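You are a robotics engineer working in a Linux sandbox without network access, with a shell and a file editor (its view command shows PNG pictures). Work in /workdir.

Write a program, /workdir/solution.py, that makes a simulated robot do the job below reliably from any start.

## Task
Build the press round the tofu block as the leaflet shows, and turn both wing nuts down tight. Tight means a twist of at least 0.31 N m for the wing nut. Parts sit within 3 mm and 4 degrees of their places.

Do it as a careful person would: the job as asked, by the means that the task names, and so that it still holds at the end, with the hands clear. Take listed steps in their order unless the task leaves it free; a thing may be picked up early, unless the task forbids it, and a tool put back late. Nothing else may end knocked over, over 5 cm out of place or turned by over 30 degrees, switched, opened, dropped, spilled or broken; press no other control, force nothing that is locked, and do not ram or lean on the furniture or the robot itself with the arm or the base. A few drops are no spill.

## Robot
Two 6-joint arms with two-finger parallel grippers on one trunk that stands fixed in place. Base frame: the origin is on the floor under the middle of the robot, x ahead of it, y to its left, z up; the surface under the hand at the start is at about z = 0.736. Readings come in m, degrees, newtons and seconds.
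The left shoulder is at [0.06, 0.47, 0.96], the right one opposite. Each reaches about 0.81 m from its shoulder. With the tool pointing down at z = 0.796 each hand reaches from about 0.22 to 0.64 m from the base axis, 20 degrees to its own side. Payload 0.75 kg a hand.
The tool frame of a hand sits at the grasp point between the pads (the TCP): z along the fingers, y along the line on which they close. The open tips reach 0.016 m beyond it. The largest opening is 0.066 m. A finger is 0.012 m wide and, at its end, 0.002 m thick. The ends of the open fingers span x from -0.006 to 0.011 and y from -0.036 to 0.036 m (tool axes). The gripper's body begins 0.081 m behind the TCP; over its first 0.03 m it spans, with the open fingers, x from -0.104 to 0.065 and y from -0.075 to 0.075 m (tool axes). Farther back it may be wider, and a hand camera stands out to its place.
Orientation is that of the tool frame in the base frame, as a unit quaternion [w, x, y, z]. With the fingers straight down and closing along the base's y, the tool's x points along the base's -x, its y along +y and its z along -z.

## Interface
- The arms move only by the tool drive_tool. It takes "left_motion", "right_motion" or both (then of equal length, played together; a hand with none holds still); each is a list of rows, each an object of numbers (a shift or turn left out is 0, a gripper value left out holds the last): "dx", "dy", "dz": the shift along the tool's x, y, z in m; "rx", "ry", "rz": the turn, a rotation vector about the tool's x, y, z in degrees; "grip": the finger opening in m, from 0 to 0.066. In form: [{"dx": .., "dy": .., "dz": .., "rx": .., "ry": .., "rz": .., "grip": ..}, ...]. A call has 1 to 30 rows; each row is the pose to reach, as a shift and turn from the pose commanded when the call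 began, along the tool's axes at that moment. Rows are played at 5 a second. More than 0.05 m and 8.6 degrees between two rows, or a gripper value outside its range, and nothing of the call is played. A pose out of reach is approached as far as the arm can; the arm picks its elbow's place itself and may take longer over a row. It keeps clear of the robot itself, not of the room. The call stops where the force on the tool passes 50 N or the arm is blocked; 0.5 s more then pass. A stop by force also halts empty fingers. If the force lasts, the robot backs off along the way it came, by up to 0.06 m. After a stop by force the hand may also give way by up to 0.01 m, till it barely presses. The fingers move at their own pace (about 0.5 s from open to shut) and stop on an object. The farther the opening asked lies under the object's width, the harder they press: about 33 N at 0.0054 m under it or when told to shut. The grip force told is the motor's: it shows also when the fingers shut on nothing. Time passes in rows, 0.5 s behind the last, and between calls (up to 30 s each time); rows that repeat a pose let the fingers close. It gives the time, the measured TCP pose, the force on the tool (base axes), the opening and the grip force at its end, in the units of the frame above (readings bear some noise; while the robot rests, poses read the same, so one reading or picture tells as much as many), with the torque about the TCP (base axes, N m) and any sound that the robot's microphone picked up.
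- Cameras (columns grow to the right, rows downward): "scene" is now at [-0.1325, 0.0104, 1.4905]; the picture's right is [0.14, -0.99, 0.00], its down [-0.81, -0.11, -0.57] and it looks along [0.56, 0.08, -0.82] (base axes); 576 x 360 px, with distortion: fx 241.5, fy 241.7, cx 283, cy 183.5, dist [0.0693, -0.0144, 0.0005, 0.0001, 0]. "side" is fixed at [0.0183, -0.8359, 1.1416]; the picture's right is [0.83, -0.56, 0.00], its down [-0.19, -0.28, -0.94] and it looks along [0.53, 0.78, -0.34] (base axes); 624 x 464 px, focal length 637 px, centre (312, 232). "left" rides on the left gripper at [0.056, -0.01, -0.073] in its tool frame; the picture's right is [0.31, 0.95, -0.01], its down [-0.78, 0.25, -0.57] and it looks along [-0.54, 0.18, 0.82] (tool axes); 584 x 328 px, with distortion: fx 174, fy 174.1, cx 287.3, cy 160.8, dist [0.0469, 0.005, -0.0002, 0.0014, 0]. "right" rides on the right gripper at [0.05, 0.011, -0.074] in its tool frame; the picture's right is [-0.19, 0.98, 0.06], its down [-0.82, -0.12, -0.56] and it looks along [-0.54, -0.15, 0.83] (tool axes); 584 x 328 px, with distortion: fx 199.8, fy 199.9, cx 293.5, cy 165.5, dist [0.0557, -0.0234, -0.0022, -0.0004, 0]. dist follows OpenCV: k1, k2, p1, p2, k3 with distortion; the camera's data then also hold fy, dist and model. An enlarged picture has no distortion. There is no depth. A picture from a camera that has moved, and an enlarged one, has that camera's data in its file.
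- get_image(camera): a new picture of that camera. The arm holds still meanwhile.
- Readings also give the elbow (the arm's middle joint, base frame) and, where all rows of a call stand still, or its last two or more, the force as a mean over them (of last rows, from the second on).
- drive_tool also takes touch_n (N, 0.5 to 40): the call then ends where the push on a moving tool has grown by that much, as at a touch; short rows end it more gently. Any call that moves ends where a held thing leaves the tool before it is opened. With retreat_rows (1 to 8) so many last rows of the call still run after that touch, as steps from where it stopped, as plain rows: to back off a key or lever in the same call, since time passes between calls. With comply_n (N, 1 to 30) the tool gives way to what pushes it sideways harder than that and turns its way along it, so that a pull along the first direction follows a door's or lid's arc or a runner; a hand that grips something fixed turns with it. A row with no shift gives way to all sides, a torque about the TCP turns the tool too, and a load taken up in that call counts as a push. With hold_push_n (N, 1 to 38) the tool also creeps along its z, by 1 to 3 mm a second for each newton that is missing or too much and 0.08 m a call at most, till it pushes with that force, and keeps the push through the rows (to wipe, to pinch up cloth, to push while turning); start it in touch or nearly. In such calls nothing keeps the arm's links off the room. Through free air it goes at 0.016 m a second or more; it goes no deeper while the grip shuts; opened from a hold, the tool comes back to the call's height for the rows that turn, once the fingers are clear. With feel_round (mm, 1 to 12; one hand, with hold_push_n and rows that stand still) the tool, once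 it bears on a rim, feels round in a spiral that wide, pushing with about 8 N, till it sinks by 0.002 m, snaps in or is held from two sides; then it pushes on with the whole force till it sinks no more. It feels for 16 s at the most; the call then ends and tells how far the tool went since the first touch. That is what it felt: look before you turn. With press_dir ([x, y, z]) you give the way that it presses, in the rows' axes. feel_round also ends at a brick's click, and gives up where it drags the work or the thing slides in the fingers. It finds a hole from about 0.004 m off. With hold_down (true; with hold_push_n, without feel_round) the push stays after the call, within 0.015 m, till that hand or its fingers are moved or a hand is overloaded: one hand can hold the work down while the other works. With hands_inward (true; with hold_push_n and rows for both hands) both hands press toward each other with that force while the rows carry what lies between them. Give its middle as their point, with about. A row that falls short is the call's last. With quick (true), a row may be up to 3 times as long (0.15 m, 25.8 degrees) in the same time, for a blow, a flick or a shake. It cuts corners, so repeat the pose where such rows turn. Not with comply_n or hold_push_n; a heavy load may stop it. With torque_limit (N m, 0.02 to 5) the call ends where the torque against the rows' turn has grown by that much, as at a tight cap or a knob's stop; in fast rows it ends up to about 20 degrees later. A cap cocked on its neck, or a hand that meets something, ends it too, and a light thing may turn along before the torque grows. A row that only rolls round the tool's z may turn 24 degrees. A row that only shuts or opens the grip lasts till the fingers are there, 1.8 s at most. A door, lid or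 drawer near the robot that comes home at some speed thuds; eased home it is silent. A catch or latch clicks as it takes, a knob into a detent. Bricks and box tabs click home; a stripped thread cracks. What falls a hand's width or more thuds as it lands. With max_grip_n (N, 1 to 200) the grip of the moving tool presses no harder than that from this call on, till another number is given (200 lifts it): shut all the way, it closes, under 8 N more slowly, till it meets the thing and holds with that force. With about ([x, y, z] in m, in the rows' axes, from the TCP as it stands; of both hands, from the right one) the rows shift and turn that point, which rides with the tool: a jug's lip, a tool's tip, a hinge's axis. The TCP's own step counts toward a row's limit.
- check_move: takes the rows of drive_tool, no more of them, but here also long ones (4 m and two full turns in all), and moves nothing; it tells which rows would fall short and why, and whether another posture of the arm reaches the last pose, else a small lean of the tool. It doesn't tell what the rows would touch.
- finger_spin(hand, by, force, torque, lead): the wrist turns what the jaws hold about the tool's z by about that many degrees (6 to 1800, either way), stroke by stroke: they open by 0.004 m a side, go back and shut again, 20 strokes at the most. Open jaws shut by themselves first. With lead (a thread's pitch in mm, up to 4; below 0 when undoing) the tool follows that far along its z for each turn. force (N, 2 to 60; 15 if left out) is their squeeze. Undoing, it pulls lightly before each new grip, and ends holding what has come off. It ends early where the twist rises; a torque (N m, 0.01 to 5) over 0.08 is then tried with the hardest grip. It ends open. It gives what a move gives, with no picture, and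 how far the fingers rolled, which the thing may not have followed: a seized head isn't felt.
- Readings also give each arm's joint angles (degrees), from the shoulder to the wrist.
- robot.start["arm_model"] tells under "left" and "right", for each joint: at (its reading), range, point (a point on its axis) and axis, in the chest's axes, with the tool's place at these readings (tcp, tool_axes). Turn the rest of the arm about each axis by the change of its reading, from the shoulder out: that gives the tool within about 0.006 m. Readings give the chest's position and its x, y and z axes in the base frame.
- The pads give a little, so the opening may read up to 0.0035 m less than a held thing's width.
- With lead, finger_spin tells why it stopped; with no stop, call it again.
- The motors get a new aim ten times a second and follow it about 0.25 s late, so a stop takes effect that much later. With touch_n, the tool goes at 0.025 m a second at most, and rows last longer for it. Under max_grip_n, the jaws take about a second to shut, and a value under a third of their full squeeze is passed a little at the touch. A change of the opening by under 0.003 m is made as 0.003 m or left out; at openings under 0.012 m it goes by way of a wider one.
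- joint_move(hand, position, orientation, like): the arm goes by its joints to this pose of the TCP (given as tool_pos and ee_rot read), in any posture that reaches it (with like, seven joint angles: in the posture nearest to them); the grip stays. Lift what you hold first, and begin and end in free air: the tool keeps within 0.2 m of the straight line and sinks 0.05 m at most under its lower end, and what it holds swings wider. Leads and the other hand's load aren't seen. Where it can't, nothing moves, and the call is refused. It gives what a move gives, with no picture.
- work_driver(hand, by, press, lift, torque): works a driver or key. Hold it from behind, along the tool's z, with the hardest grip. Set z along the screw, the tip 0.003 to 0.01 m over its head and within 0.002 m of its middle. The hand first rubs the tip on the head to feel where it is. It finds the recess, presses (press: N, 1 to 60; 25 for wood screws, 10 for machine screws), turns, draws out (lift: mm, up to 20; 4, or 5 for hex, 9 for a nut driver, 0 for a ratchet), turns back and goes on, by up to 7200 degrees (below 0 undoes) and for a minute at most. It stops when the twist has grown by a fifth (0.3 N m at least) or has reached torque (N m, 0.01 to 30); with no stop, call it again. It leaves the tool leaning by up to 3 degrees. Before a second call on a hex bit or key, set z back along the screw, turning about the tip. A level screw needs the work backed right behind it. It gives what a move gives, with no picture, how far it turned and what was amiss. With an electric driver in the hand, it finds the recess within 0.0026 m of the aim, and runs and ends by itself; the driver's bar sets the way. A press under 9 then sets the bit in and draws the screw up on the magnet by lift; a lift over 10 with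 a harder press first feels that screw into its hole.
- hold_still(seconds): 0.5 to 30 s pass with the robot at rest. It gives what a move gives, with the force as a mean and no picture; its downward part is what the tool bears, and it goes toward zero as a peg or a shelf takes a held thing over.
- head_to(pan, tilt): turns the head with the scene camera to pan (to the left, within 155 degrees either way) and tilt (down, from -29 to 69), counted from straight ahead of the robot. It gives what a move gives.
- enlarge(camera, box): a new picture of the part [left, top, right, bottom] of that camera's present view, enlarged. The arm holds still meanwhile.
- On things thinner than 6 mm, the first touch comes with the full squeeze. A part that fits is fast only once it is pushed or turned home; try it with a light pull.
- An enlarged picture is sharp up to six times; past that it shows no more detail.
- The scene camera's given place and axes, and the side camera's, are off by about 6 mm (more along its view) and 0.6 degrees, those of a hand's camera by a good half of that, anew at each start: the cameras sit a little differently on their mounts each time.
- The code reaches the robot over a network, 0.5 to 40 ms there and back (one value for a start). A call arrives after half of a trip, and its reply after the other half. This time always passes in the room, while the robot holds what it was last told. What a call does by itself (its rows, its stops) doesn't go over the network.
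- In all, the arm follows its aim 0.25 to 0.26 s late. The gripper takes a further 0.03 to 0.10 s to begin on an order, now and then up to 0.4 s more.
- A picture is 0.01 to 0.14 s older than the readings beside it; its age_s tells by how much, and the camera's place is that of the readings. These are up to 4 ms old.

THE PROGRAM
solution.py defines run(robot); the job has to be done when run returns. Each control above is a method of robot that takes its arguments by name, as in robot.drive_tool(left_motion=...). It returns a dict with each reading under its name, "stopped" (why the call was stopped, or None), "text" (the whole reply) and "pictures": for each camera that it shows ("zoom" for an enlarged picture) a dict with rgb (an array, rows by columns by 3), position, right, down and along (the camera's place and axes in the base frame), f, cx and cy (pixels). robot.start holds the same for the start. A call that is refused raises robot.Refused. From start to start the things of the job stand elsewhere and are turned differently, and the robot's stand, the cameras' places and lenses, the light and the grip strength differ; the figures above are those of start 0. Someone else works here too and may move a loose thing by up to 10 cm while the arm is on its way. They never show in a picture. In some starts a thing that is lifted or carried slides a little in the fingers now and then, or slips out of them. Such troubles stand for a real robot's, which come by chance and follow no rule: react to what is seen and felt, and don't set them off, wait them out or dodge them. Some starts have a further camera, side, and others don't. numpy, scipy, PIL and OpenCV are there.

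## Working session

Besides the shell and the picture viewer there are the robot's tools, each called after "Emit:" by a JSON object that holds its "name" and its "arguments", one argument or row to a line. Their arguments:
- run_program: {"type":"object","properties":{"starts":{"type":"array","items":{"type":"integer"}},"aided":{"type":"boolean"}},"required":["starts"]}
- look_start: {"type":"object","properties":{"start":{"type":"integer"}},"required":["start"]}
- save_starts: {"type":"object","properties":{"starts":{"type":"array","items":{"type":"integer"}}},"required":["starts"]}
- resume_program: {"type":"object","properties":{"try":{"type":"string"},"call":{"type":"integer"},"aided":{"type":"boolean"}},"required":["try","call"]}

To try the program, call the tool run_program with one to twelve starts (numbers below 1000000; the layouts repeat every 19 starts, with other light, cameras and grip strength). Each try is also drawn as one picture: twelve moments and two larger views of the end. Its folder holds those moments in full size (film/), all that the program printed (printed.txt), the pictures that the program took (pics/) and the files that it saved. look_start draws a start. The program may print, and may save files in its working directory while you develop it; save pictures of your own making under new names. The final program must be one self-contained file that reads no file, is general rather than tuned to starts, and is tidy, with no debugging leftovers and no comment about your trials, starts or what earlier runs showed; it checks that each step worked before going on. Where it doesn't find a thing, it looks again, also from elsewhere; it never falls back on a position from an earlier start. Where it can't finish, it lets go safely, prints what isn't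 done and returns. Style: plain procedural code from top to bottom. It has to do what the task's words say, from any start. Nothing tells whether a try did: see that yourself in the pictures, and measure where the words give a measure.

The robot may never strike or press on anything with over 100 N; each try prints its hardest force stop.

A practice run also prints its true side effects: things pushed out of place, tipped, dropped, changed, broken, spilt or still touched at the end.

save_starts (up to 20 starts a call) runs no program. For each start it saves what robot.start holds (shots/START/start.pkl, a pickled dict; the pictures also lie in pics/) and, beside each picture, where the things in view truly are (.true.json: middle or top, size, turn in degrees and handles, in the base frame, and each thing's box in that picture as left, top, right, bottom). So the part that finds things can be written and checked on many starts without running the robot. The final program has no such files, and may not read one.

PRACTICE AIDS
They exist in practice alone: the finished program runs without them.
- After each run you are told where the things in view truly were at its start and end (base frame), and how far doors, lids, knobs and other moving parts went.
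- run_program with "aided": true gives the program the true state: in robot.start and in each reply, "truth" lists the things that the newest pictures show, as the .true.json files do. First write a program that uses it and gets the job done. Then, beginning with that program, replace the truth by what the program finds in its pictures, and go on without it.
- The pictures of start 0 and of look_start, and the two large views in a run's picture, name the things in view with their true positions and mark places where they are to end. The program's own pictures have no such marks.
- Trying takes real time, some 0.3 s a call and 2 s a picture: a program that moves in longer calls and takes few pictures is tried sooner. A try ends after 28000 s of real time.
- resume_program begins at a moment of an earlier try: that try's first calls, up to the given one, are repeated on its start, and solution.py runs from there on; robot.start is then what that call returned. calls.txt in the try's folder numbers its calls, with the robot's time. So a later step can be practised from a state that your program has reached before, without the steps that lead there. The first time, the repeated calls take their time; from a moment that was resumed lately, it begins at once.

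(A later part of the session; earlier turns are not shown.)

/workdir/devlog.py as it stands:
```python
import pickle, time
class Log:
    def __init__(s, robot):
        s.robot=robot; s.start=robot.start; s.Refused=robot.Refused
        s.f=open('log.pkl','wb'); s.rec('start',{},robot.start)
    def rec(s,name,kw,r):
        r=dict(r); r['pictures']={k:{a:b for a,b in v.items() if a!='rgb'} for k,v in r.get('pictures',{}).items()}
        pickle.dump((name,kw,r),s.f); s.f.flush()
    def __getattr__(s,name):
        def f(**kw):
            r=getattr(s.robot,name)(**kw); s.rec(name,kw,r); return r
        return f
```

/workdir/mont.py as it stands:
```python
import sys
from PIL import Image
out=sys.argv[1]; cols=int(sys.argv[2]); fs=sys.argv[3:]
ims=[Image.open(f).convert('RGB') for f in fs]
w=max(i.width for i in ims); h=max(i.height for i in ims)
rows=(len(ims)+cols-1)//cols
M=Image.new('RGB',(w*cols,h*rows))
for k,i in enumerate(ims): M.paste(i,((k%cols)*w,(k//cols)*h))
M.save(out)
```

```bash
cd /workdir; cat > dev.py <<'E'
import pickle, numpy as np, json, glob, os
from PIL import Image
def loadlog(run):
    out=[]
    with open(f'{run}/log.pkl','rb') as f:
        while True:
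            try: out.append(pickle.load(f))
            except EOFError: break
    return out
def loadpic(path):
    p=json.load(open(path.replace('.png','.json')))
    p={k:(np.array(v) if isinstance(v,list) else v) for k,v in p.items()}
    p['rgb']=np.array(Image.open(path).convert('RGB')); return p
E
python3 - <<'E'
from dev import *
L=loadlog('runs/005_start0')
for i,(n,kw,r) in enumerate(L):
    if n=='drive_tool' and i<125 and i>0: print(i,kw['right_motion'][0],np.round((np.array(r['right_tool_pos'])-[.5,-.2,1])*1000,1),[r['right_joint angles'][k] for k in (0,1,3,4,5,6)],r['right_contact_force'])
E
cat > /tmp/s.py <<'E'
import numpy as np, time, os
from scipy.spatial.transform import Rotation as Rot
def rot(yaw,pitch=0):
    return Rot.from_euler('z',yaw,degrees=True)*Rot.from_quat([0,1,0,0])*Rot.from_euler('y',-pitch,degrees=True)
def quat(yaw,pitch=0):
    q=rot(yaw,pitch).as_quat(); return [q[3],q[0],q[1],q[2]]
def box(p,P,zoom):
    d=np.array(P)-p['position']; z=d@p['along']
    u=p['cx']+p['f']*(d@p['right'])/z; v=p['cy']+p['f']*(d@p['down'])/z
    h,w=p['rgb'].shape[:2]
    u=np.clip(u,w/zoom/2,w-w/zoom/2); v=np.clip(v,h/zoom/2,h-h/zoom/2)
    return [int(u-w/zoom/2),int(v-h/zoom/2),int(u+w/zoom/2),int(v+h/zoom/2)]
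def run(robot):
    robot=Log(robot)
    side=robot.start['pictures']['side']
    def mv(R,d,n=3,**kw):
        v=R.inv().apply(d)
        r=robot.drive_tool(right_motion=[dict(dx=v[0]*k/n,dy=v[1]*k/n,dz=v[2]*k/n) for k in range(1,n+1)],**kw)
        print(d,r['stopped'],r['right_tool_pos'],r['right_contact_force'],[(t['centre'],t['yaw']) for t in r['truth'] if t['name'] in('press base','tofu block')])
    robot.drive_tool(right_motion=[{'grip':0.0}])
    R=rot(30,30)
    robot.joint_move(hand='right',position=[.63,-.135,.85],orientation=quat(30,30))
    mv(R,[0,0,-.07])
    robot.enlarge(camera='side',box=box(side,[.62,-.1,.76],4))
    robot.get_image(camera='right')
    mv(R,[0,0,-.04],touch_n=4)
    robot.enlarge(camera='side',box=box(side,[.62,-.1,.76],4))
    for k in range(5): mv(R,[0,-.008,0])
    robot.enlarge(camera='side',box=box(side,[.62,-.1,.76],4))
    mv(R,[0,0.02,0.1])
    R=rot(30,0)
    robot.joint_move(hand='right',position=[.555,-.16,.85],orientation=quat(30,0))
    mv(R,[0,0,-.09])
    for k in range(6): mv(R,[-0.008,0,0])
    robot.enlarge(camera='side',box=box(side,[.5,-.1,.79],2.5))
    mv(R,[0.02,0,.1])
E
cat devlog.py /tmp/s.py > solution.py
```

```text
30 {'dx': 0.002} [-2.2 -1.8 -9.5] [31.5, 34.3, 52.6, 0.0, 94.3, 76.5] [-4.3, -3.7, -0.6]
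32 {'dx': 0.002} [ -3.    0.3 -10.1] [31.7, 34.4, 52.6, 0.0, 94.3, 76.7] [-6.5, -4.6, -1.5]
34 {'dx': 0.002} [ -3.8   1.2 -10. ] [31.8, 34.4, 52.6, 0.0, 94.3, 76.9] [-2.6, -1.7, -0.7]
36 {'dx': -0.002} [-3.8  1.3 -9.9] [31.9, 34.4, 52.6, 0.0, 94.3, 76.9] [-6.0, -4.0, -1.4]
38 {'dx': -0.002} [-3.8  1.3 -9.7] [31.9, 34.4, 52.5, 0.0, 94.4, 76.9] [-7.5, -3.5, -3.0]
40 {'dx': -0.002} [ -3.8   1.4 -10.1] [31.9, 34.4, 52.5, 0.0, 94.4, 76.9] [-6.7, -3.9, -2.0]
42 {'dx': -0.002} [-3.   0.8 -9.6] [31.8, 34.5, 52.4, 0.0, 94.4, 76.7] [-6.2, -3.9, -2.1]
44 {'dx': -0.002} [-1.4 -1.1 -9.2] [31.5, 34.6, 52.1, 0.0, 94.6, 76.4] [-8.2, -3.5, -2.0]
46 {'dx': -0.002} [ 0.5 -2.3 -9.5] [31.3, 34.9, 51.7, 0.0, 94.7, 76.3] [-7.9, -4.0, -2.5]
48 {'dx': 0.002} [ 0.7 -2.2 -9.6] [31.3, 34.9, 51.7, 0.0, 94.6, 76.3] [-3.1, -2.2, -1.1]
50 {'dx': 0.002} [ 1.1 -1.9 -9.6] [31.3, 34.8, 51.7, 0.0, 94.5, 76.3] [2.8, 1.6, 0.7]
52 {'dx': 0.002} [ 1.1 -2.  -9.6] [31.3, 34.8, 51.8, 0.0, 94.5, 76.2] [2.7, 1.6, 1.2]
54 {'dy': 0.002} [ 0.2 -2.  -9.3] [31.3, 34.9, 51.6, 0.0, 94.8, 76.3] [-7.3, -4.5, -2.8]
56 {'dy': 0.002} [  2.  -1. -10.] [31.3, 35.5, 50.6, 0.0, 95.2, 76.3] [-6.7, -4.8, -1.8]
58 {'dy': 0.002} [ 3.8  0.5 -9.7] [31.3, 36.2, 49.3, 0.0, 95.7, 76.3] [-7.7, -4.6, -1.8]
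60 {'dy': -0.002} [  4.1   0.9 -10. ] [31.4, 36.2, 49.4, 0.0, 95.5, 76.4] [3.0, 1.8, 1.3]
62 {'dy': -0.002} [  2.7  -0.4 -16.6] [31.4, 36.2, 50.7, 0.0, 95.0, 76.4] [7.8, 4.7, 2.0]
64 {'dy': -0.002} [  1.9  -0.6 -17.5] [31.4, 36.2, 50.9, 0.0, 95.0, 76.4] [6.9, 3.9, 1.4]
66 {'dy': -0.002} [  0.5  -1.7 -19.6] [31.4, 35.8, 52.0, 0.0, 94.5, 76.4] [9.2, 4.4, 1.8]
68 {'dy': -0.002} [ -1.2  -2.7 -20.2] [31.4, 35.3, 52.9, 0.0, 94.1, 76.4] [9.0, 5.2, 1.4]
70 {'dy': -0.002} [ -4.   -4.4 -18.5] [31.3, 34.3, 54.3, 0.0, 93.6, 76.4] [8.3, 5.2, 1.5]
72 {'dy': 0.002} [ -4.2  -4.3 -16.7] [31.4, 34.4, 54.0, 0.0, 94.0, 76.4] [-2.5, -1.5, -2.9]
74 {'dy': 0.002} [ -3.2  -3.9 -13.8] [31.4, 34.4, 53.3, 0.0, 94.2, 76.4] [-4.6, -2.8, -3.3]
76 {'dy': 0.002} [-1.9 -3.  -8.9] [31.4, 34.4, 52.3, 0.0, 94.7, 76.4] [-5.7, -4.9, -2.1]
78 {'dz': 0.002} [-0.8 -2.4 -9.2] [31.4, 34.4, 52.3, 0.0, 94.4, 76.4] [-1.5, -2.2, 0.4]
80 {'dz': 0.002} [  0.5  -1.6 -10.2] [31.4, 34.5, 52.5, 0.0, 93.9, 76.4] [1.2, 1.0, 2.2]
82 {'dz': 0.002} [ -0.4  -2.2 -13.8] [31.4, 34.5, 53.2, 0.0, 93.4, 76.4] [2.1, 2.1, 2.5]
84 {'dz': -0.002} [ -1.1  -2.6 -14. ] [31.4, 34.5, 53.2, 0.0, 93.7, 76.4] [-2.5, -1.1, -0.6]
86 {'dz': -0.002} [ -1.8  -2.9 -12.7] [31.4, 34.5, 52.9, 0.0, 94.1, 76.4] [-6.5, -3.7, -1.5]
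88 {'dz': -0.002} [-1.6 -2.8 -9.2] [31.4, 34.5, 52.3, 0.0, 94.7, 76.4] [-7.3, -4.6, -2.7]
90 {'dz': -0.002} [-1.2 -2.6 -7.3] [31.4, 34.7, 51.6, 0.0, 95.2, 76.4] [-7.6, -4.1, -2.1]
92 {'dz': -0.002} [-0.7 -2.4 -6.7] [31.4, 34.8, 51.3, 0.0, 95.4, 76.4] [-7.2, -3.6, -2.2]
94 {'dz': -0.002} [-0.8 -2.3 -5.1] [31.4, 34.9, 50.8, 0.0, 95.8, 76.4] [-7.2, -4.9, -2.1]
96 {'dz': 0.002} [ 0.3 -1.8 -5.2] [31.4, 34.9, 50.8, 0.0, 95.4, 76.4] [2.1, 1.4, 1.7]
98 {'dz': 0.002} [ 0.5 -1.6 -7.3] [31.4, 34.9, 51.2, 0.0, 95.0, 76.4] [2.5, 1.5, 1.7]
100 {'dz': 0.002} [ 0.6 -1.6 -7.8] [31.4, 34.9, 51.3, 0.0, 94.8, 76.4] [2.4, 1.3, 1.7]
102 {'rx': 1.5} [ -0.4  -3.5 -10.8] [31.4, 36.0, 50.0, -0.3, 96.8, 76.4] [-6.6, -4.8, -2.3]
104 {'rx': 1.5} [ -0.4  -3.3 -10.3] [31.5, 37.7, 46.9, -0.5, 99.7, 76.4] [-6.7, -4.9, -2.2]
106 {'rx': 1.5} [-0.7 -3.4 -9.6] [31.7, 39.0, 44.6, -1.1, 102.0, 76.5] [-7.3, -4.9, -2.3]
108 {'rx': -1.5} [  0.8  -0.6 -16.2] [31.7, 38.9, 45.9, -0.6, 100.0, 76.6] [7.7, 3.9, 1.9]
110 {'rx': -1.5} [  0.5   0.5 -18.1] [31.7, 37.8, 48.3, -0.3, 97.8, 76.6] [9.3, 5.4, 2.0]
112 {'rx': -1.5} [ -1.4   1.  -18.7] [31.7, 35.6, 52.2, 0.1, 94.3, 76.6] [8.4, 4.6, 2.4]
114 {'rx': -1.5} [ -2.3   1.8 -17.6] [31.7, 34.5, 53.9, 0.4, 92.6, 76.6] [7.1, 4.8, 2.4]
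116 {'rx': -1.5} [ -2.6   1.9 -18. ] [31.6, 32.7, 57.0, 0.7, 89.5, 76.4] [7.6, 5.2, 1.7]
118 {'rx': -1.5} [ -2.5   2.3 -18.2] [31.5, 31.9, 58.5, 1.0, 87.7, 76.2] [7.4, 4.1, 1.9]
120 {'rx': 1.5} [ -4.    0.7 -12.6] [31.5, 31.8, 57.6, 1.0, 89.3, 76.2] [-5.6, -2.3, -1.7]
122 {'rx': 1.5} [-3.4 -0.3 -9.4] [31.5, 32.7, 55.3, 0.6, 91.7, 76.2] [-6.2, -3.7, -1.8]
124 {'rx': 1.5} [-2.2 -1.9 -9.6] [31.5, 34.2, 52.9, 0.0, 94.2, 76.2] [-6.2, -4.1, -2.4]
```

Emit:
{"name": "run_program", "arguments": {
  "starts": [0],
  "aided": true
}}

```text
start 0: the program ran to its end; ended at 23 s after 24 calls; force stops 0; side effects: none; picture: runs/006_start0/film.png
truly, at the start (base frame, m): press base middle [0.459, -0.061, 0.808], turned -88.0 degrees; tofu block middle [0.627, -0.06, 0.761], turned 99.0 degrees; narrow side board middle [0.411, 0.181, 0.747], turned -97.0 degrees; narrow side board middle [0.48, 0.214, 0.747], turned -110.0 degrees; wide end board middle [0.433, -0.247, 0.757], turned 7.0 degrees; wide end board middle [0.39, -0.29, 0.757], turned -25.0 degrees; wide side board middle [0.57, 0.168, 0.757], turned -94.0 degrees; wide side board middle [0.616, 0.169, 0.757], turned -90.0 degrees; narrow end board middle [0.426, -0.342, 0.747], turned 5.0 degrees; narrow end board middle [0.474, -0.399, 0.747], turned -6.0 degrees; pressing plate middle [0.624, -0.236, 0.754], turned -63.0 degrees; cross bar middle [0.69, 0.232, 0.746], turned -107.0 degrees; press collar middle [0.517, 0.362, 0.742], turned -59.0 degrees; press collar middle [0.544, 0.313, 0.742], turned -84.0 degrees; wing nut middle [0.487, -0.465, 0.747], turned -88.0 degrees; wing nut middle [0.627, -0.422, 0.747], turned -55.0 degrees
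truly, at the end (base frame, m): press base middle [0.44, -0.058, 0.808], turned -98.0 degrees; tofu block middle [0.627, -0.059, 0.761], turned 99.0 degrees; narrow side board middle [0.411, 0.181, 0.747], turned -97.0 degrees; narrow side board middle [0.48, 0.214, 0.747], turned -110.0 degrees; wide end board middle [0.433, -0.247, 0.757], turned 7.0 degrees; wide end board middle [0.39, -0.29, 0.757], turned -25.0 degrees; wide side board middle [0.57, 0.168, 0.757], turned -94.0 degrees; wide side board middle [0.616, 0.169, 0.757], turned -90.0 degrees; narrow end board middle [0.426, -0.342, 0.747], turned 5.0 degrees; narrow end board middle [0.474, -0.399, 0.747], turned -6.0 degrees; pressing plate middle [0.624, -0.236, 0.754], turned -63.0 degrees; cross bar middle [0.69, 0.232, 0.746], turned -107.0 degrees; press collar middle [0.517, 0.362, 0.742], turned -59.0 degrees; press collar middle [0.544, 0.313, 0.742], turned -84.0 degrees; wing nut middle [0.487, -0.465, 0.747], turned -88.0 degrees; wing nut middle [0.627, -0.422, 0.747], turned -55.0 degrees
[0, 0, -0.07] None [0.626, -0.1354, 0.7724] [0.2, 0.7, 1.1] [([0.459, -0.061, 0.808], -88.0), ([0.627, -0.06, 0.761], 99.0)]
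[0, 0, -0.04] stopped in row 1 (right hand): the force on the tool changed by as much as was asked; the commanded pose now lies on the row's line, as far along as the tool got [0.625, -0.1378, 0.7651] [-1.0, -0.4, -0.8] [([0.459, -0.061, 0.808], -88.0), ([0.627, -0.059, 0.761], 99.0)]
[0, -0.008, 0] None [0.6223, -0.1409, 0.7601] [8.5, 5.4, -2.9] [([0.459, -0.061, 0.808], -88.0), ([0.627, -0.059, 0.761], 99.0)]
[0, -0.008, 0] None [0.6212, -0.1453, 0.7604] [8.7, 6.0, -4.0] [([0.459, -0.061, 0.808], -88.0), ([0.627, -0.059, 0.761], 99.0)]
[0, -0.008, 0] None [0.6228, -0.158, 0.7592] [7.2, 4.3, -2.9] [([0.459, -0.061, 0.808], -88.0), ([0.627, -0.059, 0.761], 99.0)]
[0, -0.008, 0] None [0.6225, -0.1655, 0.7592] [7.1, 4.3, -2.9] [([0.459, -0.061, 0.808], -88.0), ([0.627, -0.059, 0.761], 99.0)]
[0, -0.008, 0] None [0.6222, -0.1714, 0.7616] [7.2, 4.6, -2.2] [([0.459, -0.061, 0.808], -88.0), ([0.627, -0.059, 0.761], 99.0)]
[0, 0.02, 0.1] None [0.6263, -0.1569, 0.8552] [0.3, 0.1, -2.5] [([0.459, -0.061, 0.808], -88.0), ([0.627, -0.059, 0.761], 99.0)]
[0, 0, -0.09] None [0.5534, -0.1636, 0.7545] [0.7, 0.4, 2.2] [([0.459, -0.061, 0.808], -88.0), ([0.627, -0.059, 0.761], 99.0)]
[-0.008, 0, 0] None [0.5515, -0.1649, 0.7525] [12.3, 6.5, 3.2] [([0.459, -0.061, 0.808], -88.0), ([0.627, -0.059, 0.761], 99.0)]
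[-0.008, 0, 0] None [0.5463, -0.1684, 0.7526] [13.1, 4.9, 2.5] [([0.457, -0.061, 0.808], -89.0), ([0.627, -0.059, 0.761], 99.0)]
[-0.008, 0, 0] None [0.5391, -0.1717, 0.7526] [12.8, 3.9, 3.7] [([0.453, -0.061, 0.808], -91.0), ([0.627, -0.059, 0.761], 99.0)]
[-0.008, 0, 0] None [0.5334, -0.1735, 0.7527] [12.8, 3.5, 3.3] [([0.45, -0.061, 0.808], -93.0), ([0.627, -0.059, 0.761], 99.0)]
[-0.008, 0, 0] None [0.5244, -0.1748, 0.7528] [11.5, 3.7, 1.7] [([0.446, -0.06, 0.808], -95.0), ([0.627, -0.059, 0.761], 99.0)]
[-0.008, 0, 0] None [0.5181, -0.1754, 0.7524] [12.0, 2.2, 2.7] [([0.443, -0.059, 0.808], -97.0), ([0.627, -0.059, 0.761], 99.0)]
[0.02, 0, 0.1] None [0.5147, -0.1654, 0.8329] [-0.9, 0.2, -3.0] [([0.44, -0.058, 0.808], -98.0), ([0.627, -0.059, 0.761], 99.0)]
```

```bash
cd /workdir/runs/006_start0/pics; python3 /workdir/mont.py /tmp/m.png 3 $(ls *zoom.png | head -3); python3 -c "
from PIL import Image
i=Image.open('/tmp/m.png'); i.resize((i.width*3//4,i.height*3//4)).save('/tmp/m.png')"
```

```text
(no output)
```

View /tmp/m.png

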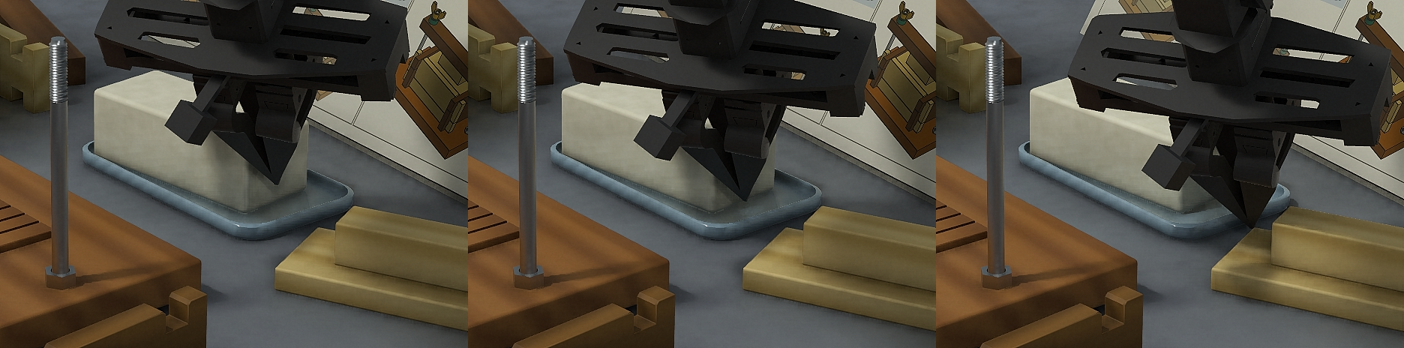

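```bash
cd /workdir; mkdir -p src
python3 - <<'E'
from dev import *
import cv2
for s in range(9):
  for cam in ('scene','left','right'):
    p=loadpic(f'shots/{s}/pics/000_{cam}.png'); T=json.load(open(f'shots/{s}/pics/000_{cam}.true.json'))['things']
    im=p['rgb'].astype(np.float32)
    m=np.zeros(im.shape[:2],bool)
    for t in T:
        if 'box' in t:
            l,tp,r,b=t['box']; m[max(tp-10,0):b+10,max(l-10,0):r+10]=True
    px=im[m]; px=px[(px[:,0]<px[:,2]*1.15)&(px.mean(1)>55)]
    g=np.median(px,0)
    hsv=cv2.cvtColor(im/g,cv2.COLOR_RGB2HSV)
    o={}
    for t in T:
        if 'box' not in t: continue
        l,tp,r,b=t['box']; h=hsv[tp:b,l:r].reshape(-1,3); n=''.join(w[0] for w in t['name'].split())
        h=h[h[:,2]>1.25] if n=='tb' else h[h[:,1]>0.35]
        if len(h)>5 and n in('tb','nsb','neb','pb','pc','wn'): o[n]=np.median(h,0)
    if cam=='scene' or s<4: print(s,cam,g.astype(int),' '.join(f"{n}:{v[0]:.0f},{v[1]:.2f},{v[2]:.2f}" for n,v in o.items()))
E
```

```text
0 scene [81 90 95] pb:27,0.65,1.37 tb:41,0.20,2.06 nsb:40,0.47,1.23 neb:30,0.56,0.91 pc:150,0.42,0.57 wn:46,0.53,0.69
0 left [90 92 93] tb:42,0.20,2.07 nsb:41,0.53,1.32
0 right [96 93 90] pb:27,0.58,1.33 tb:42,0.16,2.21 nsb:41,0.45,1.60 neb:30,0.55,0.96 wn:46,0.51,0.81
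1 scene [83 79 81] pb:19,0.63,1.52 tb:42,0.19,2.07 nsb:37,0.48,1.00 neb:26,0.55,0.95 wn:40,0.65,0.73
1 left [79 77 80] pb:19,0.62,1.43 tb:45,0.19,2.18 nsb:38,0.51,1.03 neb:26,0.57,0.44 pc:148,0.48,0.97
1 right [79 76 73] pb:19,0.63,1.62 tb:44,0.19,2.22 nsb:38,0.53,1.23 neb:27,0.61,0.84 wn:43,0.55,0.99
2 scene [74 79 78] pb:20,0.59,1.41 tb:38,0.18,2.17 nsb:31,0.43,1.43 neb:21,0.48,1.11 pc:156,0.50,0.66
2 left [63 64 66] pb:19,0.61,1.43 nsb:32,0.48,1.52 pc:156,0.51,0.75
2 right [81 91 94] pb:17,0.60,1.41 tb:36,0.21,2.20 nsb:29,0.47,1.78 neb:16,0.53,1.09 pc:153,0.57,0.77 wn:39,0.45,1.14
3 scene [86 89 93] pb:25,0.66,1.65 tb:39,0.20,1.98 nsb:37,0.49,1.41 neb:26,0.54,1.07 pc:161,0.47,0.73 wn:44,0.49,1.01
3 left [93 99 98] pb:21,0.60,1.55 nsb:35,0.49,1.51 pc:152,0.47,0.79
3 right [ 94 103 101] pb:22,0.68,1.66 tb:38,0.22,2.10 nsb:34,0.56,1.43 neb:22,0.58,0.97
4 scene [102 103 111] pb:26,0.63,1.41 tb:36,0.20,1.98 nsb:31,0.44,1.12 neb:19,0.48,0.97 pc:138,0.42,0.80 wn:36,0.49,0.82
5 scene [95 93 91] pb:21,0.58,1.46 tb:48,0.17,1.78 nsb:35,0.42,1.22 neb:22,0.46,1.07 pc:144,0.42,0.80 wn:39,0.44,0.96
6 scene [93 90 92] pb:20,0.58,1.37 tb:46,0.20,1.73 nsb:36,0.46,1.23 neb:24,0.54,0.87 pc:144,0.42,0.63 wn:43,0.59,0.77
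7 scene [79 76 77] pb:28,0.64,1.44 tb:39,0.17,2.44 nsb:36,0.43,1.29 neb:25,0.46,1.15 pc:150,0.40,0.84 wn:39,0.50,0.94
8 scene [ 98 104 106] pb:18,0.54,1.53 tb:35,0.14,2.23 nsb:28,0.41,1.46 neb:15,0.44,1.12 pc:146,0.39,0.65 wn:34,0.48,0.88
```

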